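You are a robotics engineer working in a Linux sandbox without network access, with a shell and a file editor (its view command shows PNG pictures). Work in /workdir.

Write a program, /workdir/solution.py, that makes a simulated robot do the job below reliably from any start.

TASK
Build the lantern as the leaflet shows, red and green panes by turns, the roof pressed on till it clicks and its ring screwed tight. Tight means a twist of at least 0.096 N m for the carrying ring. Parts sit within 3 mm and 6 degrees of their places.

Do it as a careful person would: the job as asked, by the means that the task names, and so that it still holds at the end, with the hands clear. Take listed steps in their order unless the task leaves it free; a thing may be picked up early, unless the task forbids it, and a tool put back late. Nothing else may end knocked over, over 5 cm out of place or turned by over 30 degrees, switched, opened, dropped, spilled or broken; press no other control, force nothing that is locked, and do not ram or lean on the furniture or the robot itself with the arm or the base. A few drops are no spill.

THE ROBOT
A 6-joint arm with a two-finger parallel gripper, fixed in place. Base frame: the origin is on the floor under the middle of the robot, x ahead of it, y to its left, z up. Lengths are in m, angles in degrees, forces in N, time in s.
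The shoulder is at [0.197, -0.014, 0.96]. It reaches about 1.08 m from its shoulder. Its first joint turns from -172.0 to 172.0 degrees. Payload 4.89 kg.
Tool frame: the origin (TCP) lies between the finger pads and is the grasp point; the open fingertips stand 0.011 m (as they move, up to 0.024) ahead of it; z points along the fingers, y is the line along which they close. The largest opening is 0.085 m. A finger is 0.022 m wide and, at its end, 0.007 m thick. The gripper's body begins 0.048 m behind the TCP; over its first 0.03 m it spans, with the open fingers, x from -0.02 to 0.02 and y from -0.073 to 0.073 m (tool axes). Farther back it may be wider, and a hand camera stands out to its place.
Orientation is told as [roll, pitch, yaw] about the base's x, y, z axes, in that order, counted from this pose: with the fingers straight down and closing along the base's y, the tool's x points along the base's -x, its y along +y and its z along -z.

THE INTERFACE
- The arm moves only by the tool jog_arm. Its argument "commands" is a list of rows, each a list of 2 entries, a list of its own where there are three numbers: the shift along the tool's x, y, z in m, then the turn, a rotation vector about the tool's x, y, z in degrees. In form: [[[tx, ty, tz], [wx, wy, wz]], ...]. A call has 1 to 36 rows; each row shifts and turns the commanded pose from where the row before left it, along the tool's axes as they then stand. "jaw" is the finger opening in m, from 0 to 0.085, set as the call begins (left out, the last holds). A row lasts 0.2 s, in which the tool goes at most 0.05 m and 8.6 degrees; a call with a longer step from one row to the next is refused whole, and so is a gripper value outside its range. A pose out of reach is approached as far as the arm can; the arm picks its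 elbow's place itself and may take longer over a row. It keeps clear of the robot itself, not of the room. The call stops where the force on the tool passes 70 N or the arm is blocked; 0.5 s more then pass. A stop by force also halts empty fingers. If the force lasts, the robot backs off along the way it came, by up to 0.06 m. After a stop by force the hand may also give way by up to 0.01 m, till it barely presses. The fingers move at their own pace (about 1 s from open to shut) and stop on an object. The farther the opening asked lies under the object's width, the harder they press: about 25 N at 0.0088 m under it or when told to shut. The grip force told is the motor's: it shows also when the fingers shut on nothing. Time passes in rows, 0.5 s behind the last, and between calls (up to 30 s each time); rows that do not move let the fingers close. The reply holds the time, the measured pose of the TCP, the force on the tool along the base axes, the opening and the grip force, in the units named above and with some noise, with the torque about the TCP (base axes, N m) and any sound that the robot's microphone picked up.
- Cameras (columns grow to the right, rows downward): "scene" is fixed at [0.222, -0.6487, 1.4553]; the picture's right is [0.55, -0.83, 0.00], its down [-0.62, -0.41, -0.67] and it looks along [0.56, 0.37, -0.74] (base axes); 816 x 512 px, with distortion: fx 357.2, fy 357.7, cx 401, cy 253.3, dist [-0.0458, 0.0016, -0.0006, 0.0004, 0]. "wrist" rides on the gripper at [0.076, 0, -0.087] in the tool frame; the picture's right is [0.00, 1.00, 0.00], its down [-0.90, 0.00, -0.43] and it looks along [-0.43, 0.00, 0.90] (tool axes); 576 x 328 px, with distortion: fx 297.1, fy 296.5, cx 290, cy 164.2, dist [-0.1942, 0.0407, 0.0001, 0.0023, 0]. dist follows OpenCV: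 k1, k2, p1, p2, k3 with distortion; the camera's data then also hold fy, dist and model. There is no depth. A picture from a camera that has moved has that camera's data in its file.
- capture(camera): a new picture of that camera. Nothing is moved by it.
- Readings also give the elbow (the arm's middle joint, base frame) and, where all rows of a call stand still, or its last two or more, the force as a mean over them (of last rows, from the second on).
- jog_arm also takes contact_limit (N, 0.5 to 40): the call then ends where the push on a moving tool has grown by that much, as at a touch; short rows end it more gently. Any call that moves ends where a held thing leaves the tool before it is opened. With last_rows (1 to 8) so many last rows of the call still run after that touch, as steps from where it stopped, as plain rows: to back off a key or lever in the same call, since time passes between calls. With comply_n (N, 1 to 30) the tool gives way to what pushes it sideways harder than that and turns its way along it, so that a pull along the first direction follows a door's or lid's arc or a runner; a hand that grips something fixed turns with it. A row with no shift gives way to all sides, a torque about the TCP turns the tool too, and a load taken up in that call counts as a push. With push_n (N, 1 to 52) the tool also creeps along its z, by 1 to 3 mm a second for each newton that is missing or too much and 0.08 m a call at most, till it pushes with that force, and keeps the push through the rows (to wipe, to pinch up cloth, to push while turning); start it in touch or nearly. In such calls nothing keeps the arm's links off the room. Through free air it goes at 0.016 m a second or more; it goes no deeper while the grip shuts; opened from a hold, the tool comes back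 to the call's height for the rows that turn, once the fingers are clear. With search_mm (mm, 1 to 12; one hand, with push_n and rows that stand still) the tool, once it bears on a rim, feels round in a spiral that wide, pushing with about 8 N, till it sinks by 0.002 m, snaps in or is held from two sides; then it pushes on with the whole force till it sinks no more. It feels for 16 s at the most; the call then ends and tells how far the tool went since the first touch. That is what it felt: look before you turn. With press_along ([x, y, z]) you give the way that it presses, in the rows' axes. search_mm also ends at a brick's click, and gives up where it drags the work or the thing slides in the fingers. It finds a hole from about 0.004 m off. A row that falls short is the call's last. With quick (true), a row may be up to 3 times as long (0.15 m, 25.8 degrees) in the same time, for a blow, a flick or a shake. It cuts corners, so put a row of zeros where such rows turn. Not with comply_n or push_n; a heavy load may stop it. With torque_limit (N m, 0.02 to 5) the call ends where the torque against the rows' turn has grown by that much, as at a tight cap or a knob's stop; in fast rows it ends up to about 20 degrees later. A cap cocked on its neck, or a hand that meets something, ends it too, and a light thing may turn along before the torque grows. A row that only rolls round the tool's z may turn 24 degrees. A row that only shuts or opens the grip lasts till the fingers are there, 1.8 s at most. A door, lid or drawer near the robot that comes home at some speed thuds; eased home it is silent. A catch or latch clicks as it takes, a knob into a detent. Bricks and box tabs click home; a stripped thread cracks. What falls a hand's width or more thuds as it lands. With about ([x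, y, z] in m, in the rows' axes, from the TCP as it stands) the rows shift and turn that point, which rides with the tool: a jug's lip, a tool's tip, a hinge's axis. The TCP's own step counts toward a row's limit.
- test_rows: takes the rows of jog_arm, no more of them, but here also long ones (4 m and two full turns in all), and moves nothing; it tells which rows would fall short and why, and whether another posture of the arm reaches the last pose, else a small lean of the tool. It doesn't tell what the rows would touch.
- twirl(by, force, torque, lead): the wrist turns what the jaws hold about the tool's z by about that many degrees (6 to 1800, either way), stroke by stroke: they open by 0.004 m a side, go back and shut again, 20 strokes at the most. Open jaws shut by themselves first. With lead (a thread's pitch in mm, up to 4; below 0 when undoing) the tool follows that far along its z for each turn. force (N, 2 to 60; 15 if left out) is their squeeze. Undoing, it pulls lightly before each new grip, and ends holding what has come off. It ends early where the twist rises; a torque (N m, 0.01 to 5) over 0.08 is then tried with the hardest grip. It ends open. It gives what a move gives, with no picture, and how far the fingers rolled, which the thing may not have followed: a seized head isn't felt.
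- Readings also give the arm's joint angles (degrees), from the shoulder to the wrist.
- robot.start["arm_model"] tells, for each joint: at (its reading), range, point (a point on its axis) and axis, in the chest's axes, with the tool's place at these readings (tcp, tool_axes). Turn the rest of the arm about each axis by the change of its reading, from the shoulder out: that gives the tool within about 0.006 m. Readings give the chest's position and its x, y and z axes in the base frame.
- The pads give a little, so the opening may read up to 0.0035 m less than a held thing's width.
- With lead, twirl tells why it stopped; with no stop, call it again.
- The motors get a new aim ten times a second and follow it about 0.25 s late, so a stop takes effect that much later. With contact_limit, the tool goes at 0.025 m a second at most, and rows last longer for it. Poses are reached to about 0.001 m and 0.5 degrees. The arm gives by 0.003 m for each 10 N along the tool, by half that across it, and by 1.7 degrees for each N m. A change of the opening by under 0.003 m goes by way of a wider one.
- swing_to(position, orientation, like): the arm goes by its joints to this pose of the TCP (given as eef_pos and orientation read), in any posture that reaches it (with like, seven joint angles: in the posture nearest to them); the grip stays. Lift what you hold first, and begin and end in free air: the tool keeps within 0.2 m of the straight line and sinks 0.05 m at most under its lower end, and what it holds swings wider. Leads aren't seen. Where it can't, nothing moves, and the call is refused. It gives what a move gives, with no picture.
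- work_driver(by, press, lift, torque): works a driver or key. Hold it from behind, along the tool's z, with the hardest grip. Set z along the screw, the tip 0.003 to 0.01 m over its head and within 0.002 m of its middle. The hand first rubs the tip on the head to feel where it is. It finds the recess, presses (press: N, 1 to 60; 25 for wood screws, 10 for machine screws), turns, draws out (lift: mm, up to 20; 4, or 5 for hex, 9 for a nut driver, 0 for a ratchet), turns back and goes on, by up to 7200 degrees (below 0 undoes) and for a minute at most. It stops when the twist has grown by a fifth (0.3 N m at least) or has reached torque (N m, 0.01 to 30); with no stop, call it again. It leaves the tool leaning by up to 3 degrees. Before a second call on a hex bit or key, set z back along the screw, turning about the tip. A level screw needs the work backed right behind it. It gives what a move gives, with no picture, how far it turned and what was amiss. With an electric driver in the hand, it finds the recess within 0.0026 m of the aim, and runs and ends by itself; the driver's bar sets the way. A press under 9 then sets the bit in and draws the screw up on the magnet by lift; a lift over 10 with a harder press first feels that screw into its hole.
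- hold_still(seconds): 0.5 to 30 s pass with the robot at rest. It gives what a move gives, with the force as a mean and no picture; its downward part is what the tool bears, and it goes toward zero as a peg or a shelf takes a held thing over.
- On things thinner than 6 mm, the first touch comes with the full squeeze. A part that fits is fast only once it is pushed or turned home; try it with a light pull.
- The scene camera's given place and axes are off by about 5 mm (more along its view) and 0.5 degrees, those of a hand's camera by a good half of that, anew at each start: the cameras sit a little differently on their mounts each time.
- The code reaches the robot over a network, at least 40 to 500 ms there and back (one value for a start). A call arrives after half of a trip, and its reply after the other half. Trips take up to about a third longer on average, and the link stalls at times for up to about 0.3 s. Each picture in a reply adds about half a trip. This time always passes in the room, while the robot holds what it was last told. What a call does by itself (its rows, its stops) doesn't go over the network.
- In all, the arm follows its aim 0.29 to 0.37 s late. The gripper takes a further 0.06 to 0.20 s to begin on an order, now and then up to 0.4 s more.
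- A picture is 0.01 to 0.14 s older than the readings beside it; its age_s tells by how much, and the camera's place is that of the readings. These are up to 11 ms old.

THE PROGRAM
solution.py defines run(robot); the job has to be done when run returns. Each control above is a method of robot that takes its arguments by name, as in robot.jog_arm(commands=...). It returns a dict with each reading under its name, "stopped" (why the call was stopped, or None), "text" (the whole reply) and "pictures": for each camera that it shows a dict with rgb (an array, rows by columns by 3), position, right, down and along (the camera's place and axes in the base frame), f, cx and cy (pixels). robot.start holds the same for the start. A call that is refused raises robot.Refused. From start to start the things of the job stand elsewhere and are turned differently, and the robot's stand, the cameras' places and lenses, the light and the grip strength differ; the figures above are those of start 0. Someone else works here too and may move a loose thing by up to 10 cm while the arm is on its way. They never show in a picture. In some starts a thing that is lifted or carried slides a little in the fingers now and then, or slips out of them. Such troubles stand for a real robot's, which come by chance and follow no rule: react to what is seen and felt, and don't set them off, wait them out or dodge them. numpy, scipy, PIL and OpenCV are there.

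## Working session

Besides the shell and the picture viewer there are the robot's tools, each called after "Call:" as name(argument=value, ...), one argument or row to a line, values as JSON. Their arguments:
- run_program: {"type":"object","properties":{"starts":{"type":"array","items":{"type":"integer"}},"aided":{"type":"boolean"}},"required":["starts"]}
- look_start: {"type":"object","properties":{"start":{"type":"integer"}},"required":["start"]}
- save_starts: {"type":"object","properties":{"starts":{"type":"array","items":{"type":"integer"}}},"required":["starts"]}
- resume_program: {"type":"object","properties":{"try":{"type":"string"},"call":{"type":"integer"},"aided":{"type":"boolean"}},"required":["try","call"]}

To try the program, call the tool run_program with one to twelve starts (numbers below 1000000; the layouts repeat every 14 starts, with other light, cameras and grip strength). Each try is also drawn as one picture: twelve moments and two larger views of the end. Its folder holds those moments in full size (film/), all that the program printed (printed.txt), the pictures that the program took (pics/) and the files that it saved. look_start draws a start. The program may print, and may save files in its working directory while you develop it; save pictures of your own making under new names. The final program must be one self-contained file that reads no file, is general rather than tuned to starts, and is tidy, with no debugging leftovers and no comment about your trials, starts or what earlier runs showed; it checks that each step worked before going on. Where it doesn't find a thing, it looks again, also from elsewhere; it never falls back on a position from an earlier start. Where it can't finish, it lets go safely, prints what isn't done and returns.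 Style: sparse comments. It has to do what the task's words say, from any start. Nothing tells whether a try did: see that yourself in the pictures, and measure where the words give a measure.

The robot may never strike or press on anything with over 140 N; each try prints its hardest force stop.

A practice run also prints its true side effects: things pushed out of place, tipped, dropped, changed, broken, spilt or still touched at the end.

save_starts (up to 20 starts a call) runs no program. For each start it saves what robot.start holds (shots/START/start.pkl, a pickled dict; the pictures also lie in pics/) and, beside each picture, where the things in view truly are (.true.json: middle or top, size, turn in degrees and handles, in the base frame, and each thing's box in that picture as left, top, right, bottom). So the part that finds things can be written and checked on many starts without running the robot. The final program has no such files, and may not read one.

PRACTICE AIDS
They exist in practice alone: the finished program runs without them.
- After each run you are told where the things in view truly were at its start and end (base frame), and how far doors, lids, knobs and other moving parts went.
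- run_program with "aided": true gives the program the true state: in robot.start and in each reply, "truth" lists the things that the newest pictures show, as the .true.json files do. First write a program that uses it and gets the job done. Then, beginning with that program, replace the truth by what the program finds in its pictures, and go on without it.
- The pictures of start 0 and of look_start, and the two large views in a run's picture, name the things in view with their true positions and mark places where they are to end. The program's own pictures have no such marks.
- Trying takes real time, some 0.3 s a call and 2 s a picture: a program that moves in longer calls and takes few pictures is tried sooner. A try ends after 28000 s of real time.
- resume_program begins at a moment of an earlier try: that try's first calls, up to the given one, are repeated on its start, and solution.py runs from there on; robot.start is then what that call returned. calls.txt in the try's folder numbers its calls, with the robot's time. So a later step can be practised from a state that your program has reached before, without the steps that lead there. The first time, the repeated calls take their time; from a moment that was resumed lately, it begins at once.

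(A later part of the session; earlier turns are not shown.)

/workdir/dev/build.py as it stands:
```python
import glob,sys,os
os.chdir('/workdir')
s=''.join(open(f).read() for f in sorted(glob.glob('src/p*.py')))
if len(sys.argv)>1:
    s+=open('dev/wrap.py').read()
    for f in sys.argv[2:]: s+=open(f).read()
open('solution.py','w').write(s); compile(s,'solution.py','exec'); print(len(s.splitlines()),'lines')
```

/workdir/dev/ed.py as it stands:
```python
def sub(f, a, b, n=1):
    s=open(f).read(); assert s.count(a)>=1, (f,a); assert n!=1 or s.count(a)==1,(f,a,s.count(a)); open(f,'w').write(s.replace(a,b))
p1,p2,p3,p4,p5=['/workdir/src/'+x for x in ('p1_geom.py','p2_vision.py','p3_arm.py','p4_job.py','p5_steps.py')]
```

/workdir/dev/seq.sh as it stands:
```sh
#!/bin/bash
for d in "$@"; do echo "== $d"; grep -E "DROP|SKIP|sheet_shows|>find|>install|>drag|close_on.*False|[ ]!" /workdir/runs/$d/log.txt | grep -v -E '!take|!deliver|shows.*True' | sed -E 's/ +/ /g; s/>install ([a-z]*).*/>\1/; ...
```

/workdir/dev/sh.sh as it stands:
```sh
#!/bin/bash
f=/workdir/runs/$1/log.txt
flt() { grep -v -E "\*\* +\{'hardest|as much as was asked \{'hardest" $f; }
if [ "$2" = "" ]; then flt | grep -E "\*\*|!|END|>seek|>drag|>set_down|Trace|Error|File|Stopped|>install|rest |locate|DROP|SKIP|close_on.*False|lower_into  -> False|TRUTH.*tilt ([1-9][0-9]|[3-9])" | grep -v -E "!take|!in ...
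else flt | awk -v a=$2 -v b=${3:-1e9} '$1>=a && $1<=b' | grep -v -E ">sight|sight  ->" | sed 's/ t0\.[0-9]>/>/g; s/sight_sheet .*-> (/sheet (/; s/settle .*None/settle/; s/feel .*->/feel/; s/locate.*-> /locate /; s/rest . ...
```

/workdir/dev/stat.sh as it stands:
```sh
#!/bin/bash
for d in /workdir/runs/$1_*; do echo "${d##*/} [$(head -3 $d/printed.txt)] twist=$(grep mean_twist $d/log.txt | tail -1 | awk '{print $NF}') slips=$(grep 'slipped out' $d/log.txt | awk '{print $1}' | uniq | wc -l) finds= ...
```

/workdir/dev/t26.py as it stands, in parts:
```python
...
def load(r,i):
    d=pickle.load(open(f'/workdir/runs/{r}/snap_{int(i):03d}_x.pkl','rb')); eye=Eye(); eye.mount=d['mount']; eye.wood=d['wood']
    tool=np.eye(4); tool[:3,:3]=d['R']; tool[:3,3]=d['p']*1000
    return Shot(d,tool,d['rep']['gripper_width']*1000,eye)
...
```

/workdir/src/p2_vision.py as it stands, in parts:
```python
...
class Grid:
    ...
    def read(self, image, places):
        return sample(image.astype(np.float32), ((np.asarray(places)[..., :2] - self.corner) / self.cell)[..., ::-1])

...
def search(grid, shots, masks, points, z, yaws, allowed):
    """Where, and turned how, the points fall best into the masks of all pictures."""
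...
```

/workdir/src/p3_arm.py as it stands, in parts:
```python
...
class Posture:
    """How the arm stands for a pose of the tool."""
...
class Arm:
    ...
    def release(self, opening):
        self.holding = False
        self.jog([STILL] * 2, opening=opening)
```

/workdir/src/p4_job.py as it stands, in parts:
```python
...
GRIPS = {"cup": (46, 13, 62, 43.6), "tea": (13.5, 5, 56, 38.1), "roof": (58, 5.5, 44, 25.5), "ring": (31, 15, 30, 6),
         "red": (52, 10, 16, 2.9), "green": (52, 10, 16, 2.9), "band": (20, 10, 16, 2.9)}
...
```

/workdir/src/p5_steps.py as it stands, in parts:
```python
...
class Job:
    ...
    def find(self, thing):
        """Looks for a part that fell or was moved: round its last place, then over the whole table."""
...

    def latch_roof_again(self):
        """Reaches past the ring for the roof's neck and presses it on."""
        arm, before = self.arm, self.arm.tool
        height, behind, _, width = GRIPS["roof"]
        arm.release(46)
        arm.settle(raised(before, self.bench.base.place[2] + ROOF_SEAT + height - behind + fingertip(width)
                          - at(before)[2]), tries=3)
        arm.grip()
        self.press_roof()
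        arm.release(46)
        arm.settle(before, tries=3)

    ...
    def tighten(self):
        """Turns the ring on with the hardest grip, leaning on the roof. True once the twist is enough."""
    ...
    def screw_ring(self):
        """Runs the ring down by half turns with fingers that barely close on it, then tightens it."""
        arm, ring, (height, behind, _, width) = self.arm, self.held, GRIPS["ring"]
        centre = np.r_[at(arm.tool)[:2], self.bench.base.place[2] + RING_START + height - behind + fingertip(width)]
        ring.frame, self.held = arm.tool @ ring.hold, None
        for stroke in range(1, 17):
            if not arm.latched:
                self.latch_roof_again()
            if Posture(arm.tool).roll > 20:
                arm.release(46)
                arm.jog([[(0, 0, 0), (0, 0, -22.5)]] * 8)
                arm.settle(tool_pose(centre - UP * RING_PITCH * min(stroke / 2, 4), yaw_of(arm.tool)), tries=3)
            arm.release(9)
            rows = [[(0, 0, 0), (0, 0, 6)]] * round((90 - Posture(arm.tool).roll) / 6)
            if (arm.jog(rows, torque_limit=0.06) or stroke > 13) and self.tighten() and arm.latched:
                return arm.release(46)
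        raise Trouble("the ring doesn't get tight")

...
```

```bash
cd /workdir; dev/seq.sh 036_start{1,3,5,8,9,11} | sed -E 's/^.*(;[0-9]+ DROP)/\1/'; dev/stat.sh 036; N=14 dev/sh.sh 036_start9 620 660;  grep -A14 "drag_base" runs/036_start1/log.txt | cut -c1-150 | head -20
```

```text
== 036_start1
;625 DROP band beside ;628 shows False ;639 close_on False ;639 >find band;657 >drag_base [ 778.3 -267.75];748 close_on True ;768 >find band;812 close_on True ;873 >roof;909 >ring;

== 036_start3
;702 DROP band beside ;705 shows False ;722 close_on False ;722 >find band;774 close_on True ;793 >find band;834 close_on True ;898 >roof;929 >ring;

== 036_start5
;755 DROP band beside ;758 shows False ;774 close_on False ;774 >find band;796 >drag_base [ 801.81 -279.6 ];873 close_on True ;894 >find band;938 close_on True ;1002 >roof;1033 >ring;

== 036_start8
;504 DROP band beside ;507 shows False ;523 close_on False ;523 >find band;577 close_on False ;577 >find band;626 close_on True ;645 >find band;690 close_on True ;742 >roof;774 >ring;

== 036_start9
;587 DROP band beside ;589 shows False ;605 close_on False ;605 >find band;627 !choose_site Trouble no room for the base within reach;627 !install Trouble no room for the base within reach;

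== 036_start11
;738 DROP band beside ;741 shows False ;758 close_on False ;758 >find band;780 >drag_base [ 704.5 -253.39];876 close_on True ;896 >find band;948 close_on True ;1007 >roof;1041 >ring;

036_start1 [] twist=0.16 slips=0 finds=2 noin=0 miss=1 pop=0 thud=0
036_start11 [] twist=0.17 slips=0 finds=2 noin=0 miss=1 pop=0 thud=0
036_start3 [] twist=0.16 slips=0 finds=2 noin=0 miss=1 pop=0 thud=0
036_start5 [] twist=0.15 slips=0 finds=2 noin=0 miss=1 pop=0 thud=0
036_start8 [] twist=0.15 slips=0 finds=3 noin=0 miss=2 pop=0 thud=0
036_start9 [Stopped: there is no room for the base within reach. Not fitted: pierced band, roof, carrying ring.] twist= slips=0 finds=1 noin=0 miss=1 pop=0 thud=0
 623.1 #357 snap 68
 627.8 #359 snap 69
 627.8 #359 locate (0.61,<826.8 -265.7 743.3 y-118.9 t90.0>) 
 627.8 #359 rest band@<802.3 -252.2 741.6 y61.1 t90.0> mid[ 814.52 -258.94 741.62]
 627.8 #359 !choose_site Trouble there is no room for the base within reach
 627.8 #359 !install Trouble there is no room for the base within reach
 627.8 #359 >give_up 
 653.9 #361 END real 422 s, cpu 33 mount [-3.71 1.45 -2.42]
 657.6 #380  >drag_base [ 778.3  -267.75]
 694.9 #383   snap 64
 694.9 #383   refine <838.0 -272.7 739.7 y47.4 t0.0> [0.84] d<0.0 -0.3 0.0 y-0.1 t0.0>
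 700.7 #387    settle <890.3 -284.4 845.5 y-102.7 t0.0> -> None miss[ 0.03  0.44 -0.17]
 703.1 #388    feel [-0. -0. -1.],((22,3)),5 -> False <889.5 -283.8 823.7 y-102.7 t0.1> F[-0.1  1.  -0.8]
 704.4 #389    settle <890.3 -284.4 823.5 y-102.7 t0.0> -> None miss[-0.17  0.54 -0.27]
 706.4 #390    grip  -> 3.00 
 706.4 #390   close_on (<890.3 -284.4 823.5 y-102.7 t0.0>,16,2.90,True) -> True 
 709.6 #391   feel [-1.    0.08  0.  ],((59.66,5)),15 -> False <833.8 -279.6 824.4 y-102.3 t0.4> F[ 9.9 -1.2 -0.2]
 713.1 #393   TRUTH lantern base [ 782. -267.  795.] yaw -132.0 tilt 0
 713.1 #393   TRUTH red glass pane [ 799. -318.  789.] yaw 18.0 tilt 0
 713.1 #393   TRUTH red glass pane [ 730. -255.  789.] yaw -102.0 tilt 0
 713.1 #393   TRUTH green glass pane [ 834. -279.  789.] yaw -102.0 tilt 0
 713.1 #393   TRUTH red glass pane [ 819. -227.  789.] yaw -42.0 tilt 0
 713.1 #393   TRUTH green glass pane [ 746. -307.  789.] yaw -43.0 tilt 0
```

```bash
cd /workdir; dev/sh.sh 033_start131; grep -n -E "mean_twist|pop|>tighten|lower_into  -> False|close_on.*False" runs/033_start131/log.txt | cut -c1-140
```

```text
 44 #24 >set_down ..
 56 #30 >drag_base [ 813.84 -303.02]
 69 #38 close_on False 
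 69 #38 >drag_base [ 813.84 -303.02]
>cup@106 >tea@140 
 154 #88 >set_down 
>red@194 >red@226 
 243 #141 >set_down 
 262 #154 **  3: it sank and bears again, or is held from two sides {'the tool went since the first touch': [0.0008, 0.0001, -0.00
>red@301 
 315 #185 >set_down 
 348 #198 ** {'the tool went since the first touch': [0.0, 0.0007, -0.0002]} <927.8 -15.0 822.4 y-46.0 t18.2> w2.6
 351 #200 lower_into -> False 
>green@392 >green@420 >green@451 >band@484 >band@516 >band@548 >band@581 >band@610 >band@635 >roof@666 >ring@697 
 851 #468 **  24: the torque grew by the amount asked {} <813.8 -322.1 949.2 y-76.8> w8.2
 860 #477 ** {'heard': 'pop'} <813.9 -321.9 949.0 y-82.4> w6.1
 891 #501 **  4: the torque grew by the amount asked {} <813.3 -322.3 948.9 y87.5> w9.2
 904 #512 END real 540 s, cpu 14 mount [1.74 3.11 0.32]
51:  69.6 #38  close_on (<815.1 -328.8 846.5 y0.7 t0.0>,34,17,True) -> False 
232: 351.1 #200   lower_into  -> False 
515: 851.1 #468   >tighten 
517: 859.7 #476    mean_twist  -> 0.14 
518: 860.9 #477    **  {'heard': 'pop'} <813.9 -321.9 949.0 y-82.4 t0.1> w6.1
519: 866.6 #483    mean_twist  -> 0.16 
528: 891.8 #501   >tighten 
530: 900.1 #509    mean_twist  -> 0.61 
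```

```bash
cd /workdir && N=40 dev/sh.sh 033_start131 850 905; awk '$1>=849 && $1<=902' runs/033_start131/joints.txt | sed -E 's/\[[-0-9., ]{30,}\]//' | cut -c1-130 | awk 'NR<=5 || (NR>=9 && NR<=12) || NR>=17' | head -34; N=30 dev/sh.sh 033_start131 315 365
```

```text
 851.1 #468 ** stopped in row 24: the torque grew by the amount asked {} <813.8 -322.1 949.2 y-76.8> w8.2
 851.1 #468 >tighten 
 852.8 #469 grip -> 6.10 
 859.7 #476 mean_twist -> 0.14 
 860.9 #477 ** {'heard': 'pop'} <813.9 -321.9 949.0 y-82.4> w6.1
 866.6 #483 mean_twist -> 0.16 
 866.6 #483 tighten -> True 
 873.5 #488 settle miss[ 0.3 -0.1 0.75]
 875.4 #489 ** {'heard': 'snap'} <813.3 -321.8 918.0 y-82.8> w25.7
 875.4 #489 grip -> 25.70 
 875.4 #489 >press_roof 
 881.9 #494 settle miss[-0.1 0.47 -0.9 ]
 888.8 #499 settle miss[-0.33 -0.5 -0.04]
 891.8 #501 ** stopped in row 4: the torque grew by the amount asked {} <813.3 -322.3 948.9 y87.5> w9.2
 891.8 #501 >tighten 
 893.3 #502 grip -> 8.20 
 900.1 #509 mean_twist -> 0.61 
 900.1 #509 tighten -> True 
 904.7 #512 END real 540 s, cpu 14 mount [1.74 3.11 0.32]
851.1 #468 <813.8 -322.1 949.2 y-76.8 t0.0>  w8.2 F[0.1, 0.4, -0.8] T[-0.01, 0.02, 0.03] stopped in row 24: the torque grew by the
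852.8 #469 <813.6 -321.9 949.1 y-76.6 t0.1>  w6.1 F[-0.83, 0.69, 0.14] T[0.03, -0.01, 0.11] 
854.0 #470 <813.5 -321.9 949.1 y-79.6 t0.1>  w6.1 F[-0.6, 1.5, 13.3] T[0.11, 0.12, 0.17] 
854.9 #471 <813.5 -321.9 949.1 y-79.6 t0.1>  w6.1 F[-1.93, 1.38, 14.07] T[0.13, 0.12, 0.16] 
856.0 #472 <813.5 -321.9 949.1 y-79.6 t0.1>  w6.1 F[-1.62, 1.16, 13.54] T[0.16, 0.14, 0.16] 
859.7 #476 <813.5 -321.9 949.1 y-79.6 t0.2>  w6.1 F[-2.49, 1.65, 13.67] T[0.05, 0.13, 0.14] 
860.9 #477 <813.9 -321.9 949.0 y-82.4 t0.1>  w6.1 F[-2.7, 1.3, 11.6] T[0.11, 0.11, 0.16] 
861.9 #478 <813.9 -321.9 949.0 y-82.4 t0.1>  w6.1 F[-1.45, 1.55, 10.27] T[0.08, 0.12, 0.2] 
862.8 #479 <813.9 -321.9 949.0 y-82.4 t0.1>  w6.1 F[-1.45, 1.25, 10.27] T[0.09, 0.12, 0.15] 
868.7 #484 <813.9 -321.9 949.0 y-82.3 t0.1>  w46.3 F[-0.03, 0.04, 0.35] T[-0.01, -0.01, 0.03] 
870.1 #485 <813.7 -321.7 912.9 y-82.8 t0.1>  w46.3 F[-0.6, -0.3, -0.3] T[-0.02, 0.0, -0.02] 
871.2 #486 <813.5 -321.9 917.0 y-82.8 t0.1>  w46.3 F[0.1, -0.1, 0.2] T[-0.01, -0.01, 0.01] 
872.3 #487 <814.3 -322.6 918.1 y-82.8 t0.1>  w46.3 F[-0.8, 0.6, 0.0] T[0.0, -0.02, 0.01] 
873.5 #488 <813.6 -321.8 917.9 y-82.8 t0.1>  w46.3 F[-1.2, -0.2, 0.2] T[-0.02, 0.02, 0.0] 
875.4 #489 <813.3 -321.8 918.0 y-82.8 t0.1>  w25.7 F[-1.0, 0.06, 0.36] T[-0.01, -0.02, 0.0] 
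877.1 #490 <813.8 -322.3 918.0 y-82.8 t0.1>  w45.8 F[-0.53, 0.13, 0.02] T[-0.01, 0.0, 0.06] 
878.5 #491 <814.3 -321.1 949.0 y-82.8 t0.1>  w45.8 F[-0.9, -0.3, -0.2] T[0.02, -0.02, -0.03] 
879.6 #492 <814.3 -321.2 948.9 y-82.8 t0.1>  w45.8 F[1.0, 0.6, 1.0] T[-0.01, 0.0, 0.0] 
880.8 #493 <813.4 -321.8 948.9 y-82.8 t0.1>  w45.8 F[0.6, -0.1, -0.3] T[-0.02, -0.02, 0.01] 
881.9 #494 <814.0 -322.4 949.9 y-82.8 t0.1>  w45.8 F[0.1, -0.4, -0.3] T[-0.02, 0.0, -0.02] 
883.0 #495 <814.0 -322.3 950.0 y-82.8 t0.1>  w45.8 F[0.01, 0.14, -0.06] T[-0.01, -0.02, 0.04] 
885.4 #496 <813.8 -322.6 949.4 y-262.7 t0.1>  w45.8 F[0.0, -0.3, 0.5] T[-0.02, 0.02, 0.01] 
886.5 #497 <813.4 -323.0 948.9 y-262.9 t0.1>  w45.8 F[-0.4, -0.2, 0.0] T[-0.01, -0.03, 0.02] 
887.6 #498 <813.6 -321.6 949.0 y-262.9 t0.1>  w45.8 F[-0.2, -0.5, 0.8] T[-0.03, 0.0, 0.03] 
888.8 #499 <813.6 -321.6 949.0 y-262.9 t0.1>  w45.8 F[0.5, 0.0, 0.3] T[0.02, -0.02, 0.0] 
890.5 #500 <812.8 -322.1 948.9 y-262.9 t0.1>  w8.3 F[0.19, -0.02, -0.05] T[-0.01, -0.02, 0.02] 
891.8 #501 <813.3 -322.3 948.9 y87.5 t0.2>  w9.2 F[0.7, -0.4, 0.0] T[-0.01, 0.0, 0.03] stopped in row 4: the torque grew by the am
893.3 #502 <813.3 -322.2 948.9 y88.2 t0.2>  w8.2 F[-0.03, -0.36, -0.15] T[0.0, 0.04, 0.46] 
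894.5 #503 <813.3 -322.3 948.8 y85.4 t0.4>  w9.2 F[-2.1, 1.0, 12.7] T[0.1, 0.1, 0.66] 
895.4 #504 <813.3 -322.3 948.8 y85.3 t0.4>  w9.2 F[-1.69, 0.54, 12.36] T[0.07, 0.07, 0.63] 
896.3 #505 <813.3 -322.3 948.8 y85.3 t0.4>  w9.2 F[-1.7, 0.58, 11.99] T[0.07, 0.07, 0.61] 
897.2 #506 <813.3 -322.3 948.8 y85.3 t0.4>  w9.2 F[-1.76, 0.46, 12.21] T[0.11, 0.08, 0.61] 
898.2 #507 <813.3 -322.3 948.8 y85.3 t0.4>  w9.2 F[-2.25, 0.92, 12.26] T[0.09, 0.1, 0.65] 
899.1 #508 <813.3 -322.3 948.8 y85.3 t0.4>  w9.2 F[-1.79, 0.73, 12.33] T[0.08, 0.1, 0.61] 
 315.8 #185 >set_down 
 319.8 #187 snap 32
 319.8 #187 sheet (<930.4 -18.2 778.7 y-225.1>,1.00) d[-0.2 -0. 0.25]
 319.8 #187 >lower_into <930.6 -18.0 748.6 y-225.1>,8.00
 327.7 #194 settle miss[ 0.04 0.59 -0.3 ]
 331.1 #196 feel True <927.9 -15.7 822.5 y-45.1 t18.1> F[0.2 0.2 0.3]
 331.1 #197 snap 33
 331.1 #197 sheet (<931.3 -18.9 757.9 y-225.1>,1.00) d[-0.4 0. 0.25]
 348.7 #198 ** {'the tool went since the first touch': [0.0, 0.0007, -0.0002]} <927.8 -15.0 822.4 y-46.0 t18.2> w2.6
 351.1 #200 grip -> 2.60 
 351.1 #200 lower_into -> False 
 351.1 #200 resting_place red@<1017.8 70.5 748.6 y-225.1>,[] -> <777.8 -159.0 740.6 y-192.5> 
 356.8 #202 settle miss[ 0.51 0.37 -0.28]
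 361.4 #204 feel True <773.3 -159.5 805.4 y-12.6 t17.9> F[0. 0.7 0.8]
 363.4 #205 let_go -> None F[0.21 0.09 0.11]
```

```bash
cd /workdir && python3 - <<'EOF'
exec(open('dev/ed.py').read())
sub(p5,'''            if not arm.latched:
                self.latch_roof_again()
            if Posture(arm.tool).roll > 20:''','''            self.keep_roof_latched()
            if Posture(arm.tool).roll > 20:''')
sub(p5,''' and self.tighten() and arm.latched:
                return arm.release(46)
''',''' and self.tighten():
                arm.release(46)
                return self.keep_roof_latched()
''')
sub(p5,'''    def latch_roof_again(self):
        """Reaches past the ring for the roof's neck and presses it on."""
        arm, before = self.arm, self.arm.tool
        height, behind, _, width = GRIPS["roof"]
''','''    def keep_roof_latched(self):
        """If the roof's catch has let go, reaches past the ring for the roof's neck and presses it on."""
        arm, before = self.arm, self.arm.tool
        height, behind, _, width = GRIPS["roof"]
        if arm.latched:
            return
''')
EOF
python3 dev/build.py dev; grep -n "latch" src/p5_steps.py | cut -c1-110
```

```text
1841 lines
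323:            # The thread jerks the ring down as it takes; in a hard grip that would unlatch the roof.
338:            seated = (left() < min(entry / 2, 9) and not beside) or (thing.kind == "roof" and arm.latched)
409:            if not self.arm.latched:
411:        if not self.arm.latched:
414:    def keep_roof_latched(self):
418:        if arm.latched:
451:            self.keep_roof_latched()
460:                return self.keep_roof_latched()
```

Call:
run_program(
  starts=[136,137,138,139,140,141,142,143,144,145,146,147],
)

```text
start 136: the program ran to its end; ended at 733 s after 433 calls; force stops 0; side effects: none; picture: runs/037_start136/film.png
truly, at the start (base frame, m): lantern base middle [0.618, -0.238, 0.795], turned -33.0 degrees; red glass pane middle [0.841, -0.035, 0.779], turned -45.0 degrees; red glass pane middle [0.813, -0.064, 0.779], turned -45.0 degrees; green glass pane middle [0.785, -0.092, 0.779], turned -45.0 degrees; red glass pane middle [0.757, -0.12, 0.779], turned -45.0 degrees; green glass pane middle [0.728, -0.148, 0.779], turned -45.0 degrees; green glass pane middle [0.7, -0.177, 0.779], turned -45.0 degrees; pierced band middle [0.46, -0.417, 0.762], turned -45.0 degrees; pierced band middle [0.431, -0.445, 0.762], turned -45.0 degrees; pierced band middle [0.403, -0.474, 0.762], turned -45.0 degrees; pierced band middle [0.375, -0.502, 0.762], turned -45.0 degrees; pierced band middle [0.346, -0.53, 0.762], turned -45.0 degrees; pierced band middle [0.318, -0.559, 0.762], turned -45.0 degrees; candle cup middle [0.883, -0.182, 0.765], turned 113.0 degrees; tea light middle [0.802, 0.014, 0.748], turned -141.0 degrees; lantern roof middle [0.598, -0.537, 0.777], turned 167.0 degrees
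truly, at the end (base frame, m): lantern base middle [0.602, -0.258, 0.795], turned -42.0 degrees; red glass pane middle [0.591, -0.31, 0.789], turned -12.0 degrees; green glass pane middle [0.551, -0.275, 0.789], turned -72.0 degrees; pierced band middle [0.59, -0.311, 0.834], turned -12.0 degrees; lantern roof middle [0.602, -0.258, 0.879], turned -162.0 degrees; carrying ring middle [0.602, -0.258, 0.933], turned -41.0 degrees

start 137: the program ran to its end; ended at 1067 s after 543 calls; force stops 0; side effects: none; picture: runs/037_start137/film.png
truly, at the start (base frame, m): lantern base middle [0.807, -0.208, 0.795], turned 92.0 degrees; red glass pane middle [0.912, 0.106, 0.779], turned -45.0 degrees; red glass pane middle [0.884, 0.078, 0.779], turned -45.0 degrees; green glass pane middle [0.856, 0.049, 0.779], turned -45.0 degrees; red glass pane middle [0.827, 0.021, 0.779], turned -45.0 degrees; green glass pane middle [0.799, -0.007, 0.779], turned -45.0 degrees; green glass pane middle [0.771, -0.035, 0.779], turned -45.0 degrees; pierced band middle [0.53, -0.276, 0.762], turned -45.0 degrees; pierced band middle [0.502, -0.304, 0.762], turned -45.0 degrees; pierced band middle [0.474, -0.332, 0.762], turned -45.0 degrees; pierced band middle [0.445, -0.361, 0.762], turned -45.0 degrees; pierced band middle [0.417, -0.389, 0.762], turned -45.0 degrees; pierced band middle [0.389, -0.417, 0.762], turned -45.0 degrees; candle cup middle [0.659, -0.392, 0.765], turned -144.0 degrees; tea light middle [1.037, 0.06, 0.748], turned 75.0 degrees; lantern roof middle [0.634, -0.598, 0.777], turned 60.0 degrees
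truly, at the end (base frame, m): lantern base middle [0.807, -0.208, 0.795], turned 92.0 degrees; red glass pane middle [0.809, -0.262, 0.789], turned 2.0 degrees; red glass pane middle [0.759, -0.184, 0.789], turned 62.0 degrees; green glass pane middle [0.762, -0.237, 0.789], turned -58.0 degrees; pierced band middle [0.761, -0.236, 0.834], turned -58.0 degrees; lantern roof middle [0.807, -0.208, 0.879], turned 93.0 degrees; carrying ring middle [0.944, -0.189, 0.747], turned 62.0 degrees; leaflet middle [0.967, -0.385, 0.873], turned -132.0 degrees
Stopped: there is no way to grip the base. Not fitted: carrying ring.

start 138: the program ran to its end; ended at 860 s after 490 calls; force stops 0; side effects: none; picture: runs/037_start138/film.png
truly, at the start (base frame, m): lantern base middle [0.75, -0.146, 0.795], turned 3.0 degrees; red glass pane middle [1.018, 0.071, 0.779], turned -45.0 degrees; red glass pane middle [0.99, 0.042, 0.779], turned -45.0 degrees; green glass pane middle [0.962, 0.014, 0.779], turned -45.0 degrees; red glass pane middle [0.933, -0.014, 0.779], turned -45.0 degrees; green glass pane middle [0.905, -0.042, 0.779], turned -45.0 degrees; green glass pane middle [0.877, -0.071, 0.779], turned -45.0 degrees; pierced band middle [0.636, -0.311, 0.762], turned -45.0 degrees; pierced band middle [0.608, -0.339, 0.762], turned -45.0 degrees; pierced band middle [0.58, -0.368, 0.762], turned -45.0 degrees; pierced band middle [0.552, -0.396, 0.762], turned -45.0 degrees; pierced band middle [0.523, -0.424, 0.762], turned -45.0 degrees; pierced band middle [0.495, -0.453, 0.762], turned -45.0 degrees; candle cup middle [0.929, -0.266, 0.765], turned 127.0 degrees; tea light middle [0.95, -0.158, 0.748], turned -144.0 degrees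; lantern roof middle [0.693, -0.456, 0.777], turned 123.0 degrees
truly, at the end (base frame, m): lantern base middle [0.75, -0.146, 0.795], turned 3.0 degrees; red glass pane middle [0.721, -0.101, 0.789], turned 33.0 degrees; green glass pane middle [0.696, -0.149, 0.789], turned -87.0 degrees; green glass pane middle [0.774, -0.099, 0.789], turned -27.0 degrees; pierced band middle [0.721, -0.101, 0.834], turned 33.0 degrees; pierced band middle [0.774, -0.098, 0.834], turned -27.0 degrees; lantern roof middle [0.75, -0.146, 0.879], turned 123.0 degrees; carrying ring middle [0.75, -0.146, 0.933], turned -23.0 degrees

start 139: the program ran to its end; ended at 914 s after 505 calls; force stops 0; side effects: none; picture: runs/037_start139/film.png
truly, at the start (base frame, m): lantern base middle [0.765, -0.3, 0.795], turned 117.0 degrees; red glass pane middle [0.912, 0.035, 0.779], turned -45.0 degrees; red glass pane middle [0.884, 0.007, 0.779], turned -45.0 degrees; green glass pane middle [0.856, -0.021, 0.779], turned -45.0 degrees; red glass pane middle [0.827, -0.05, 0.779], turned -45.0 degrees; green glass pane middle [0.799, -0.078, 0.779], turned -45.0 degrees; green glass pane middle [0.771, -0.106, 0.779], turned -45.0 degrees; pierced band middle [0.53, -0.346, 0.762], turned -45.0 degrees; pierced band middle [0.502, -0.375, 0.762], turned -45.0 degrees; pierced band middle [0.474, -0.403, 0.762], turned -45.0 degrees; pierced band middle [0.445, -0.431, 0.762], turned -45.0 degrees; pierced band middle [0.417, -0.46, 0.762], turned -45.0 degrees; pierced band middle [0.389, -0.488, 0.762], turned -45.0 degrees; candle cup middle [0.91, -0.163, 0.765], turned -86.0 degrees; tea light middle [1.013, 0.057, 0.748], turned 161.0 degrees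; lantern roof middle [0.582, -0.582, 0.777], turned 4.0 degrees
truly, at the end (base frame, m): lantern base middle [0.763, -0.3, 0.795], turned 117.0 degrees; red glass pane middle [0.734, -0.345, 0.789], turned -32.0 degrees; green glass pane middle [0.709, -0.298, 0.789], turned -93.0 degrees; pierced band middle [0.733, -0.345, 0.834], turned -33.0 degrees; pierced band middle [0.709, -0.297, 0.834], turned -93.0 degrees; lantern roof middle [0.763, -0.3, 0.879], turned -1.0 degrees; carrying ring middle [0.763, -0.3, 0.933], turned 94.0 degrees; leaflet middle [0.942, -0.612, 0.873], turned -131.0 degrees

start 140: the program ran to its end; ended at 1054 s after 524 calls; force stops 0; side effects: none; picture: runs/037_start140/film.png
truly, at the start (base frame, m): lantern base middle [0.681, -0.349, 0.795], turned -113.0 degrees; red glass pane middle [0.841, -0.035, 0.779], turned -45.0 degrees; red glass pane middle [0.813, -0.064, 0.779], turned -45.0 degrees; green glass pane middle [0.785, -0.092, 0.779], turned -45.0 degrees; red glass pane middle [0.757, -0.12, 0.779], turned -45.0 degrees; green glass pane middle [0.728, -0.148, 0.779], turned -45.0 degrees; green glass pane middle [0.7, -0.177, 0.779], turned -45.0 degrees; pierced band middle [0.46, -0.417, 0.762], turned -45.0 degrees; pierced band middle [0.431, -0.445, 0.762], turned -45.0 degrees; pierced band middle [0.403, -0.474, 0.762], turned -45.0 degrees; pierced band middle [0.375, -0.502, 0.762], turned -45.0 degrees; pierced band middle [0.346, -0.53, 0.762], turned -45.0 degrees; pierced band middle [0.318, -0.559, 0.762], turned -45.0 degrees; candle cup middle [0.898, -0.125, 0.765], turned -2.0 degrees; tea light middle [0.859, -0.205, 0.748], turned -41.0 degrees;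 lantern roof middle [0.6, -0.54, 0.777], turned 127.0 degrees
truly, at the end (base frame, m): lantern base middle [0.681, -0.349, 0.795], turned -113.0 degrees; red glass pane middle [0.648, -0.307, 0.789], turned 37.0 degrees; green glass pane middle [0.701, -0.299, 0.789], turned -23.0 degrees; pierced band middle [0.701, -0.299, 0.834], turned 158.0 degrees; pierced band middle [0.648, -0.306, 0.834], turned 38.0 degrees; lantern roof middle [0.681, -0.349, 0.879], turned 127.0 degrees; carrying ring middle [0.681, -0.349, 0.933], turned 142.0 degrees; leaflet middle [0.867, -0.701, 0.873], turned -139.0 degrees

start 141: the program ran to its end; ended at 867 s after 469 calls; force stops 0; side effects: none; picture: runs/037_start141/film.png
truly, at the start (base frame, m): lantern base middle [0.838, -0.272, 0.795], turned -133.0 degrees; red glass pane middle [0.983, 0.035, 0.779], turned -45.0 degrees; red glass pane middle [0.955, 0.007, 0.779], turned -45.0 degrees; green glass pane middle [0.926, -0.021, 0.779], turned -45.0 degrees; red glass pane middle [0.898, -0.05, 0.779], turned -45.0 degrees; green glass pane middle [0.87, -0.078, 0.779], turned -45.0 degrees; green glass pane middle [0.841, -0.106, 0.779], turned -45.0 degrees; pierced band middle [0.601, -0.346, 0.762], turned -45.0 degrees; pierced band middle [0.573, -0.375, 0.762], turned -45.0 degrees; pierced band middle [0.544, -0.403, 0.762], turned -45.0 degrees; pierced band middle [0.516, -0.431, 0.762], turned -45.0 degrees; pierced band middle [0.488, -0.46, 0.762], turned -45.0 degrees; pierced band middle [0.46, -0.488, 0.762], turned -45.0 degrees; candle cup middle [1.008, -0.034, 0.765], turned 44.0 degrees; tea light middle [1.064, -0.084, 0.748], turned -134.0 degrees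; lantern roof middle [0.722, -0.455, 0.777], turned 28.0 degrees
truly, at the end (base frame, m): lantern base middle [0.825, -0.276, 0.795], turned -133.0 degrees; red glass pane middle [0.773, -0.264, 0.789], turned -103.0 degrees; green glass pane middle [0.81, -0.225, 0.789], turned 17.0 degrees; pierced band middle [0.773, -0.264, 0.834], turned -103.0 degrees; pierced band middle [0.809, -0.225, 0.834], turned 17.0 degrees; lantern roof middle [0.825, -0.276, 0.879], turned 47.0 degrees; carrying ring middle [0.825, -0.277, 0.933], turned -31.0 degrees

start 142: the program ran to its end; ended at 848 s after 461 calls; force stops 0; side effects: none; picture: runs/037_start142/film.png
truly, at the start (base frame, m): lantern base middle [0.99, -0.31, 0.795], turned 56.0 degrees; red glass pane middle [0.983, -0.035, 0.779], turned -45.0 degrees; red glass pane middle [0.955, -0.064, 0.779], turned -45.0 degrees; green glass pane middle [0.926, -0.092, 0.779], turned -45.0 degrees; red glass pane middle [0.898, -0.12, 0.779], turned -45.0 degrees; green glass pane middle [0.87, -0.149, 0.779], turned -45.0 degrees; green glass pane middle [0.841, -0.177, 0.779], turned -45.0 degrees; pierced band middle [0.601, -0.417, 0.762], turned -45.0 degrees; pierced band middle [0.573, -0.445, 0.762], turned -45.0 degrees; pierced band middle [0.544, -0.474, 0.762], turned -45.0 degrees; pierced band middle [0.516, -0.502, 0.762], turned -45.0 degrees; pierced band middle [0.488, -0.53, 0.762], turned -45.0 degrees; pierced band middle [0.46, -0.559, 0.762], turned -45.0 degrees; candle cup middle [0.83, -0.519, 0.765], turned 117.0 degrees; tea light middle [0.833, -0.386, 0.748], turned -167.0 degrees; lantern roof middle [0.66, -0.639, 0.777], turned 98.0 degrees
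truly, at the end (base frame, m): lantern base middle [0.802, -0.341, 0.795], turned 22.0 degrees; red glass pane middle [0.76, -0.307, 0.789], turned 52.0 degrees; green glass pane middle [0.809, -0.287, 0.789], turned -8.0 degrees; pierced band middle [0.76, -0.307, 0.834], turned 52.0 degrees; pierced band middle [0.81, -0.287, 0.834], turned -8.0 degrees; lantern roof middle [0.802, -0.341, 0.879], turned 82.0 degrees; carrying ring middle [0.802, -0.341, 0.933], turned 147.0 degrees

start 143: the program ran to its end; ended at 999 s after 549 calls; force stops 0; side effects: none; picture: runs/037_start143/film.png
truly, at the start (base frame, m): lantern base middle [0.867, -0.318, 0.795], turned 122.0 degrees; red glass pane middle [1.018, 0.0, 0.779], turned -45.0 degrees; red glass pane middle [0.99, -0.028, 0.779], turned -45.0 degrees; green glass pane middle [0.962, -0.057, 0.779], turned -45.0 degrees; red glass pane middle [0.933, -0.085, 0.779], turned -45.0 degrees; green glass pane middle [0.905, -0.113, 0.779], turned -45.0 degrees; green glass pane middle [0.877, -0.141, 0.779], turned -45.0 degrees; pierced band middle [0.636, -0.382, 0.762], turned -45.0 degrees; pierced band middle [0.608, -0.41, 0.762], turned -45.0 degrees; pierced band middle [0.58, -0.438, 0.762], turned -45.0 degrees; pierced band middle [0.552, -0.467, 0.762], turned -45.0 degrees; pierced band middle [0.523, -0.495, 0.762], turned -45.0 degrees; pierced band middle [0.495, -0.523, 0.762], turned -45.0 degrees; candle cup middle [1.119, -0.122, 0.765], turned 23.0 degrees; tea light middle [0.976, -0.178, 0.748], turned 123.0 degrees; lantern roof middle [0.729, -0.568, 0.777], turned -129.0 degrees
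truly, at the end (base frame, m): lantern base middle [0.791, -0.363, 0.795], turned 141.0 degrees; red glass pane middle [0.783, -0.417, 0.789], turned -9.0 degrees; red glass pane middle [0.749, -0.33, 0.789], turned 51.0 degrees; green glass pane middle [0.741, -0.383, 0.789], turned -69.0 degrees; pierced band middle [0.749, -0.329, 0.834], turned 51.0 degrees; pierced band middle [0.741, -0.383, 0.834], turned -69.0 degrees; lantern roof middle [0.791, -0.363, 0.879], turned -99.0 degrees; carrying ring middle [0.791, -0.364, 0.933], turned -32.0 degrees; leaflet middle [1.15, -0.526, 0.873], turned -124.0 degrees

start 144: the program ran to its end; ended at 747 s after 385 calls; force stops 0; side effects: none; picture: runs/037_start144/film.png
truly, at the start (base frame, m): lantern base middle [0.834, -0.338, 0.795], turned 50.0 degrees; red glass pane middle [0.877, 0.0, 0.779], turned -45.0 degrees; red glass pane middle [0.849, -0.028, 0.779], turned -45.0 degrees; green glass pane middle [0.82, -0.057, 0.779], turned -45.0 degrees; red glass pane middle [0.792, -0.085, 0.779], turned -45.0 degrees; green glass pane middle [0.764, -0.113, 0.779], turned -45.0 degrees; green glass pane middle [0.735, -0.141, 0.779], turned -45.0 degrees; pierced band middle [0.495, -0.382, 0.762], turned -45.0 degrees; pierced band middle [0.467, -0.41, 0.762], turned -45.0 degrees; pierced band middle [0.438, -0.438, 0.762], turned -45.0 degrees; pierced band middle [0.41, -0.467, 0.762], turned -45.0 degrees; pierced band middle [0.382, -0.495, 0.762], turned -45.0 degrees; pierced band middle [0.354, -0.523, 0.762], turned -45.0 degrees; candle cup middle [0.909, -0.077, 0.765], turned 53.0 degrees; tea light middle [0.508, -0.242, 0.748], turned -136.0 degrees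; lantern roof middle [0.582, -0.639, 0.777], turned -68.0 degrees
truly, at the end (base frame, m): lantern base middle [0.807, -0.346, 0.795], turned 43.0 degrees; red glass pane middle [0.755, -0.33, 0.789], turned -107.0 degrees; green glass pane middle [0.795, -0.294, 0.789], turned 13.0 degrees; pierced band middle [0.794, -0.293, 0.834], turned 13.0 degrees; pierced band middle [0.756, -0.33, 0.834], turned -107.0 degrees; lantern roof middle [0.807, -0.346, 0.879], turned -77.0 degrees; carrying ring middle [0.807, -0.346, 0.933], turned -30.0 degrees; leaflet middle [1.017, -0.566, 0.873], turned -135.0 degrees

start 145: the program ran to its end; ended at 965 s after 551 calls; force stops 0; side effects: none; picture: runs/037_start145/film.png
truly, at the start (base frame, m): lantern base middle [0.874, -0.329, 0.795], turned 91.0 degrees; red glass pane middle [1.018, 0.071, 0.779], turned -45.0 degrees; red glass pane middle [0.99, 0.042, 0.779], turned -45.0 degrees; green glass pane middle [0.962, 0.014, 0.779], turned -45.0 degrees; red glass pane middle [0.933, -0.014, 0.779], turned -45.0 degrees; green glass pane middle [0.905, -0.042, 0.779], turned -45.0 degrees; green glass pane middle [0.877, -0.071, 0.779], turned -45.0 degrees; pierced band middle [0.636, -0.311, 0.762], turned -45.0 degrees; pierced band middle [0.608, -0.339, 0.762], turned -45.0 degrees; pierced band middle [0.58, -0.368, 0.762], turned -45.0 degrees; pierced band middle [0.552, -0.396, 0.762], turned -45.0 degrees; pierced band middle [0.523, -0.424, 0.762], turned -45.0 degrees; pierced band middle [0.495, -0.453, 0.762], turned -45.0 degrees; candle cup middle [0.796, -0.196, 0.765], turned -33.0 degrees; tea light middle [0.972, -0.116, 0.748], turned -51.0 degrees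; lantern roof middle [0.735, -0.478, 0.777], turned 23.0 degrees
truly, at the end (base frame, m): lantern base middle [0.811, -0.323, 0.795], turned 70.0 degrees; red glass pane middle [0.776, -0.282, 0.789], turned 40.0 degrees; green glass pane middle [0.758, -0.334, 0.789], turned -80.0 degrees; green glass pane middle [0.829, -0.272, 0.789], turned -20.0 degrees; pierced band middle [0.759, -0.333, 0.834], turned -80.0 degrees; pierced band middle [0.776, -0.283, 0.834], turned 41.0 degrees; pierced band middle [0.829, -0.272, 0.834], turned -20.0 degrees; lantern roof middle [0.811, -0.323, 0.879], turned 10.0 degrees; carrying ring middle [0.811, -0.323, 0.933], turned -25.0 degrees; leaflet middle [1.105, -0.521, 0.873], turned -133.0 degrees

start 146: the program ran to its end; ended at 951 s after 442 calls; force stops 0; side effects: none; picture: runs/037_start146/film.png
truly, at the start (base frame, m): lantern base middle [0.763, -0.296, 0.795], turned -38.0 degrees; red glass pane middle [0.948, 0.0, 0.779], turned -45.0 degrees; red glass pane middle [0.919, -0.028, 0.779], turned -45.0 degrees; green glass pane middle [0.891, -0.057, 0.779], turned -45.0 degrees; red glass pane middle [0.863, -0.085, 0.779], turned -45.0 degrees; green glass pane middle [0.834, -0.113, 0.779], turned -45.0 degrees; green glass pane middle [0.806, -0.141, 0.779], turned -45.0 degrees; pierced band middle [0.566, -0.382, 0.762], turned -45.0 degrees; pierced band middle [0.537, -0.41, 0.762], turned -45.0 degrees; pierced band middle [0.509, -0.438, 0.762], turned -45.0 degrees; pierced band middle [0.481, -0.467, 0.762], turned -45.0 degrees; pierced band middle [0.453, -0.495, 0.762], turned -45.0 degrees; pierced band middle [0.424, -0.523, 0.762], turned -45.0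 degrees; candle cup middle [0.981, -0.288, 0.765], turned -101.0 degrees; tea light middle [0.967, -0.182, 0.748], turned 154.0 degrees; lantern roof middle [0.618, -0.559, 0.777], turned 113.0 degrees
truly, at the end (base frame, m): lantern base middle [0.763, -0.296, 0.795], turned -38.0 degrees; red glass pane middle [0.72, -0.263, 0.789], turned 52.0 degrees; green glass pane middle [0.713, -0.316, 0.789], turned -68.0 degrees; green glass pane middle [0.771, -0.243, 0.789], turned -8.0 degrees; pierced band middle [0.721, -0.263, 0.834], turned 52.0 degrees; pierced band middle [0.77, -0.243, 0.834], turned -8.0 degrees; lantern roof middle [0.763, -0.296, 0.879], turned 142.0 degrees; carrying ring middle [0.763, -0.296, 0.933], turned -25.0 degrees; leaflet middle [0.968, -0.578, 0.873], turned -130.0 degrees

start 147: the program ran to its end; ended at 774 s after 469 calls; force stops 0; side effects: none; picture: runs/037_start147/film.png
truly, at the start (base frame, m): lantern base middle [0.764, -0.259, 0.795], turned -139.0 degrees; red glass pane middle [0.983, 0.035, 0.779], turned -45.0 degrees; red glass pane middle [0.955, 0.007, 0.779], turned -45.0 degrees; green glass pane middle [0.926, -0.021, 0.779], turned -45.0 degrees; red glass pane middle [0.898, -0.05, 0.779], turned -45.0 degrees; green glass pane middle [0.87, -0.078, 0.779], turned -45.0 degrees; green glass pane middle [0.841, -0.106, 0.779], turned -45.0 degrees; pierced band middle [0.601, -0.346, 0.762], turned -45.0 degrees; pierced band middle [0.573, -0.375, 0.762], turned -45.0 degrees; pierced band middle [0.544, -0.403, 0.762], turned -45.0 degrees; pierced band middle [0.516, -0.431, 0.762], turned -45.0 degrees; pierced band middle [0.488, -0.46, 0.762], turned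 -45.0 degrees; pierced band middle [0.46, -0.488, 0.762], turned -45.0 degrees; candle cup middle [0.92, -0.24, 0.765], turned -16.0 degrees; tea light middle [1.018, -0.277, 0.748], turned -19.0 degrees; lantern roof middle [0.726, -0.53, 0.777], turned 107.0 degrees
truly, at the end (base frame, m): lantern base middle [0.74, -0.192, 0.795], turned -141.0 degrees; red glass pane middle [0.748, -0.246, 0.789], turned 9.0 degrees; red glass pane middle [0.69, -0.173, 0.789], turned -111.0 degrees; green glass pane middle [0.698, -0.226, 0.789], turned -51.0 degrees; pierced band middle [0.748, -0.246, 0.834], turned 9.0 degrees; pierced band middle [0.698, -0.226, 0.834], turned -51.0 degrees; lantern roof middle [0.74, -0.192, 0.879], turned 99.0 degrees; carrying ring middle [0.74, -0.192, 0.933], turned 154.0 degrees
```

```bash
cd /workdir; dev/stat.sh 037 | cut -c1-150; echo doubts: $(grep -h "sheet_shows.*False" runs/037_*/log.txt | wc -l); grep -A60 ">install ring" runs/037_start137/log.txt | grep -v -E "snap |settle|>sight" | sed -E 's/ +/ /g; s/ t0\.[0-9]>/>/g' | cut -c1-140 | head -40
```

```text
037_start136 [] twist=0.42 slips=0 finds=0 noin=0 miss=0 pop=0 thud=0
037_start137 [Stopped: there is no way to grip the base. Not fitted: carrying ring.] twist= slips=2 finds=4 noin=0 miss=1 pop=0 thud=1
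037_start138 [] twist=0.17 slips=0 finds=0 noin=0 miss=0 pop=0 thud=0
037_start139 [] twist=0.17 slips=1 finds=1 noin=0 miss=0 pop=0 thud=1
037_start140 [] twist=0.17 slips=1 finds=2 noin=1 miss=0 pop=0 thud=0
037_start141 [] twist=0.16 slips=0 finds=0 noin=0 miss=0 pop=0 thud=0
037_start142 [] twist=0.17 slips=0 finds=0 noin=0 miss=0 pop=0 thud=0
037_start143 [] twist=0.17 slips=0 finds=0 noin=1 miss=0 pop=0 thud=0
037_start144 [] twist=0.16 slips=0 finds=0 noin=0 miss=0 pop=1 thud=0
037_start145 [] twist=0.17 slips=0 finds=0 noin=0 miss=0 pop=0 thud=0
037_start146 [] twist=0.16 slips=0 finds=0 noin=0 miss=0 pop=0 thud=0
037_start147 [] twist=0.16 slips=0 finds=0 noin=0 miss=0 pop=0 thud=0
doubts: 0
 817.0 #445 >install ring,<0.0 0.0 172.4 y0.0>,..,175.50
 817.0 #445 >grip ring@<464.4 -480.2 739.5 y-189.9>
 821.5 #447 refine <464.3 -480.2 739.5 y-190.8> [0.97] d<0.1 0.0 0.0 y-0.9>
 821.5 #447 sight -> True 
 827.9 #451 feel [ 0. -0. -1.],((22,3)),5 -> False <464.3 -480.2 779.6 y-10.6> F[-0.4 -0.1 0.1]
 829.8 #452 grip -> 6.10 
 829.8 #452 close_on (<464.3 -480.2 779.4 y-10.8>,30,6,True) -> True 
 831.3 #453 >deliver <0.0 0.0 172.4 y0.0>,..,3.10
 833.6 #455 refine <462.9 -479.5 936.2 y-190.6> [0.73] d<0.7 -0.3 -4.3 y0.0>
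 833.6 #455 refine <463.5 -479.7 934.8 y-190.6> [0.77] d<0.1 -0.2 -1.7 y0.0>
 833.6 #455 refine <464.1 -479.8 933.5 y-190.6> [0.81] d<-0.5 -0.2 1.0 y0.0>
 833.6 #455 refine <464.7 -479.9 932.2 y-190.6> [0.8] d<-1.1 -0.3 3.7 y0.0>
 833.6 #455 refine <463.5 -480.0 924.1 y-190.6> [0.08] d<0.0 0.1 -0.4 y0.0>
 838.7 #456 >lower_into <807.2 -208.0 911.9 y-207.5>,3.10
 843.3 #460 feel [-0. -0. -1.],((15,2),(0,5),(4.10,2)),2 -> True <807.2 -208.1 968.7 y-27.7> F[ 0.5 0.5 -0.7]
 843.3 #460 lower_into -> True 
 843.3 #460 deliver -> True 
 843.3 #460 >screw_ring 
 845.1 #461 ** {'heard': 'thud'} <807.2 -208.1 968.9 y-27.7> w10.0
1031.2 #532 >tighten 
1032.9 #533 grip -> 0.00 
1032.9 #533 !tighten Lost the ring isn't on its stud
1032.9 #533 !screw_ring Lost the ring isn't on its stud
1032.9 #533 >recover ring@<807.0 -208.1 921.0 y-207.7>,[ 807.24 -207.97 911.88]
1032.9 #533 >find ring@<807.0 -208.1 921.0 y-207.7>
1048.0 #541 locate ring@<807.0 -208.1 921.0 y-207.7>,(.,.,.,.) -> (0.49,<966.4 -199.9 750.7 y60.9 t79.0>) 
1048.0 #541 rest ring@<807.0 -208.1 921.0 y-207.7>,<966.4 -199.9 750.7 y60.9 t79.0> -> None ring@<966.4 -199.9 750.8 y60.9 t79.0> mid[ 945.6
1048.0 #541 choose_site .. -> .. 
1048.0 #541 >drag_base [ 788.51 -240.9 ]
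1048.0 #541 !drag_base Trouble there is no way to grip the base
1048.0 #541 !install Trouble there is no way to grip the base
1048.0 #541 >give_up 
1067.3 #543 END real 681 s, cpu 60 mount [ 3.36 0.79 -2.84]
```

```bash
cd /workdir && awk '$1>=829 && $1<=848' runs/037_start137/joints.txt | sed -E 's/\[[-0-9., ]{30,}\]//' | cut -c1-140; cat > dev/rings.py <<'EOF'
import re,glob,sys
for p in sys.argv[1:]:
  out=[]
  for f in sorted(glob.glob(f'/workdir/runs/{p}*/log.txt')):
    s=open(f).read(); i=s.find('>install ring')
    if i<0: continue
    for seg in s[i:].split('>deliver')[1:]:
        m=re.search(r'>lower_into <([-\d.]+) ([-\d.]+) ([-\d.]+)',seg); e=re.search(r'feel .*-> (\w+) <([-\d.]+) ([-\d.]+) ([-\d.]+)',seg)
        if not(m and e): continue
        fits=[(float(a),float(z)-4*k) for k,(a,z) in enumerate(re.findall(r'refine <[^>]*> \[([\d.]+)\] d<[-\d.]+ [-\d.]+ ([-\d.]+)',seg[:m.start()])[:5])]
        sl=max(fits)[1] if fits else 0
        out.append('%s:%.1f(%.0f)%s%s'%(f.split('start')[1].split('/')[0],float(e.group(4))-float(m.group(3))-40,sl,'' if e.group(1)=='True' else 'free',' THUD' if 'thud' in seg[:seg.find('>tighten')] else ''))
  print(p,' '.join(out))
EOF
python3 dev/rings.py 027 030 031 033 034 035 036 037; n=$(grep -A14 ">install ring" runs/037_start137/log.txt | grep snap | tail -1 | awk '{print $NF}'); python3 - <<EOF
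import pickle,cv2,numpy as np,glob,re
ims=[]
for r in ('037_start137','037_start138'):
    s=open(f'runs/{r}/log.txt').read(); s=s[s.find('>install ring'):]; n=int(re.findall(r'snap (\d+)',s)[1])
    d=pickle.load(open(f'runs/{r}/snap_{n:03d}_x.pkl','rb')); ims.append(cv2.resize(d['rgb'][110:300,210:370,::-1].copy(),None,fx=3,fy=3,interpolation=cv2.INTER_CUBIC))
cv2.imwrite('v/a.png',np.hstack(ims))
EOF
```

```text
829.8 #452 <464.4 -480.3 781.0 y-10.6 t0.3>  w6.1 F[-0.01, 0.39, 2.26] T[0.01, -0.03, -0.01] 
831.3 #453 <463.8 -480.0 798.6 y-10.6 t0.3>  w6.1 F[-0.2, -0.7, -0.4] T[-0.01, 0.02, 0.01] 
833.6 #454 <463.7 -480.0 982.0 y-10.6 t0.3>  w6.1 F[-0.1, -0.2, -0.2] T[-0.02, 0.0, 0.0] 
838.7 #456 <810.0 -209.6 980.8 y-27.7 t0.2>  w6.1 F[0.3, 0.0, -1.3] T[0.0, 0.03, 0.01] 
839.6 #457 <807.3 -207.8 972.3 y-27.7 t0.3>  w6.1 F[0.4, 0.1, -0.6] T[0.05, 0.0, -0.01] 
840.9 #458 <807.3 -207.7 971.5 y-27.7 t0.3>  w6.1 F[-0.07, 0.2, -0.41] T[0.01, 0.0, -0.01] 
842.2 #459 <807.9 -208.6 969.2 y-27.7 t0.2>  w6.1 F[0.4, 0.2, 0.9] T[0.01, -0.02, 0.0] stopped in row 4: the force on the tool changed by as
843.3 #460 <807.2 -208.1 968.7 y-27.7 t0.2>  w6.1 F[0.5, 0.5, -0.7] T[-0.04, -0.02, 0.01] stopped in row 3: the force on the tool changed by
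845.1 #461 <807.2 -208.1 968.9 y-27.7 t0.2>  w10.0 F[0.19, -0.09, 0.07] T[-0.01, 0.01, -0.01] 
027 100:0.3(-0) 101:0.6(2) 103:0.4(0) 104:1.3(1) 105:0.7(-3) 106:0.3(-0) 107:0.7(1) 108:1.2(1) 109:0.3(0) 110:0.9(0) 111:8.8(1)
030 112:0.5(2) 113:1.3(1) 114:1.3(-1) 115:0.1(1) 116:0.8(0) 117:0.8(-1) 118:9.2(1) 119:21.0(-16) 120:2.8(0) 121:0.7(-1) 122:2.1(1) 123:0.4(-0)
031 0:4.8(2) 1:11.8(1) 10:1.1(0) 11:0.9(0) 2:1.3(1) 3:1.3(1) 4:0.7(0) 5:3.4(-0) 6:0.6(0) 7:0.9(0) 8:0.6(-1) 9:0.4(1)
033 124:1.0(1) 125:0.3(1) 126:1.4(1) 127:2.0(1) 128:0.5(0) 129:0.3(-2) 130:0.6(0) 131:2.4(-0) 132:0.5(1) 133:6.0(0) 134:0.7(-0) 135:0.7(-0)
034 0:0.6(2) 1:1.1(-1) 3:0.5(1) 5:1.3(0) 6:0.7(0) 7:0.4(1)
035 10:0.7(-0) 12:0.3(1) 13:0.7(1) 2:1.1(-1) 4:0.1(-0) 8:0.7(-0)
036 1:1.2(1) 11:0.9(-0) 3:0.4(1) 5:1.6(1) 8:0.8(0)
037 136:0.3(1) 137:16.8(-7) THUD 138:7.6(1) 139:0.7(0) 140:0.4(2) 141:1.5(1) 142:0.6(2) 143:0.3(0) 144:0.9(-1) 145:0.3(0) 146:1.2(-1) 147:0.4(0)
```

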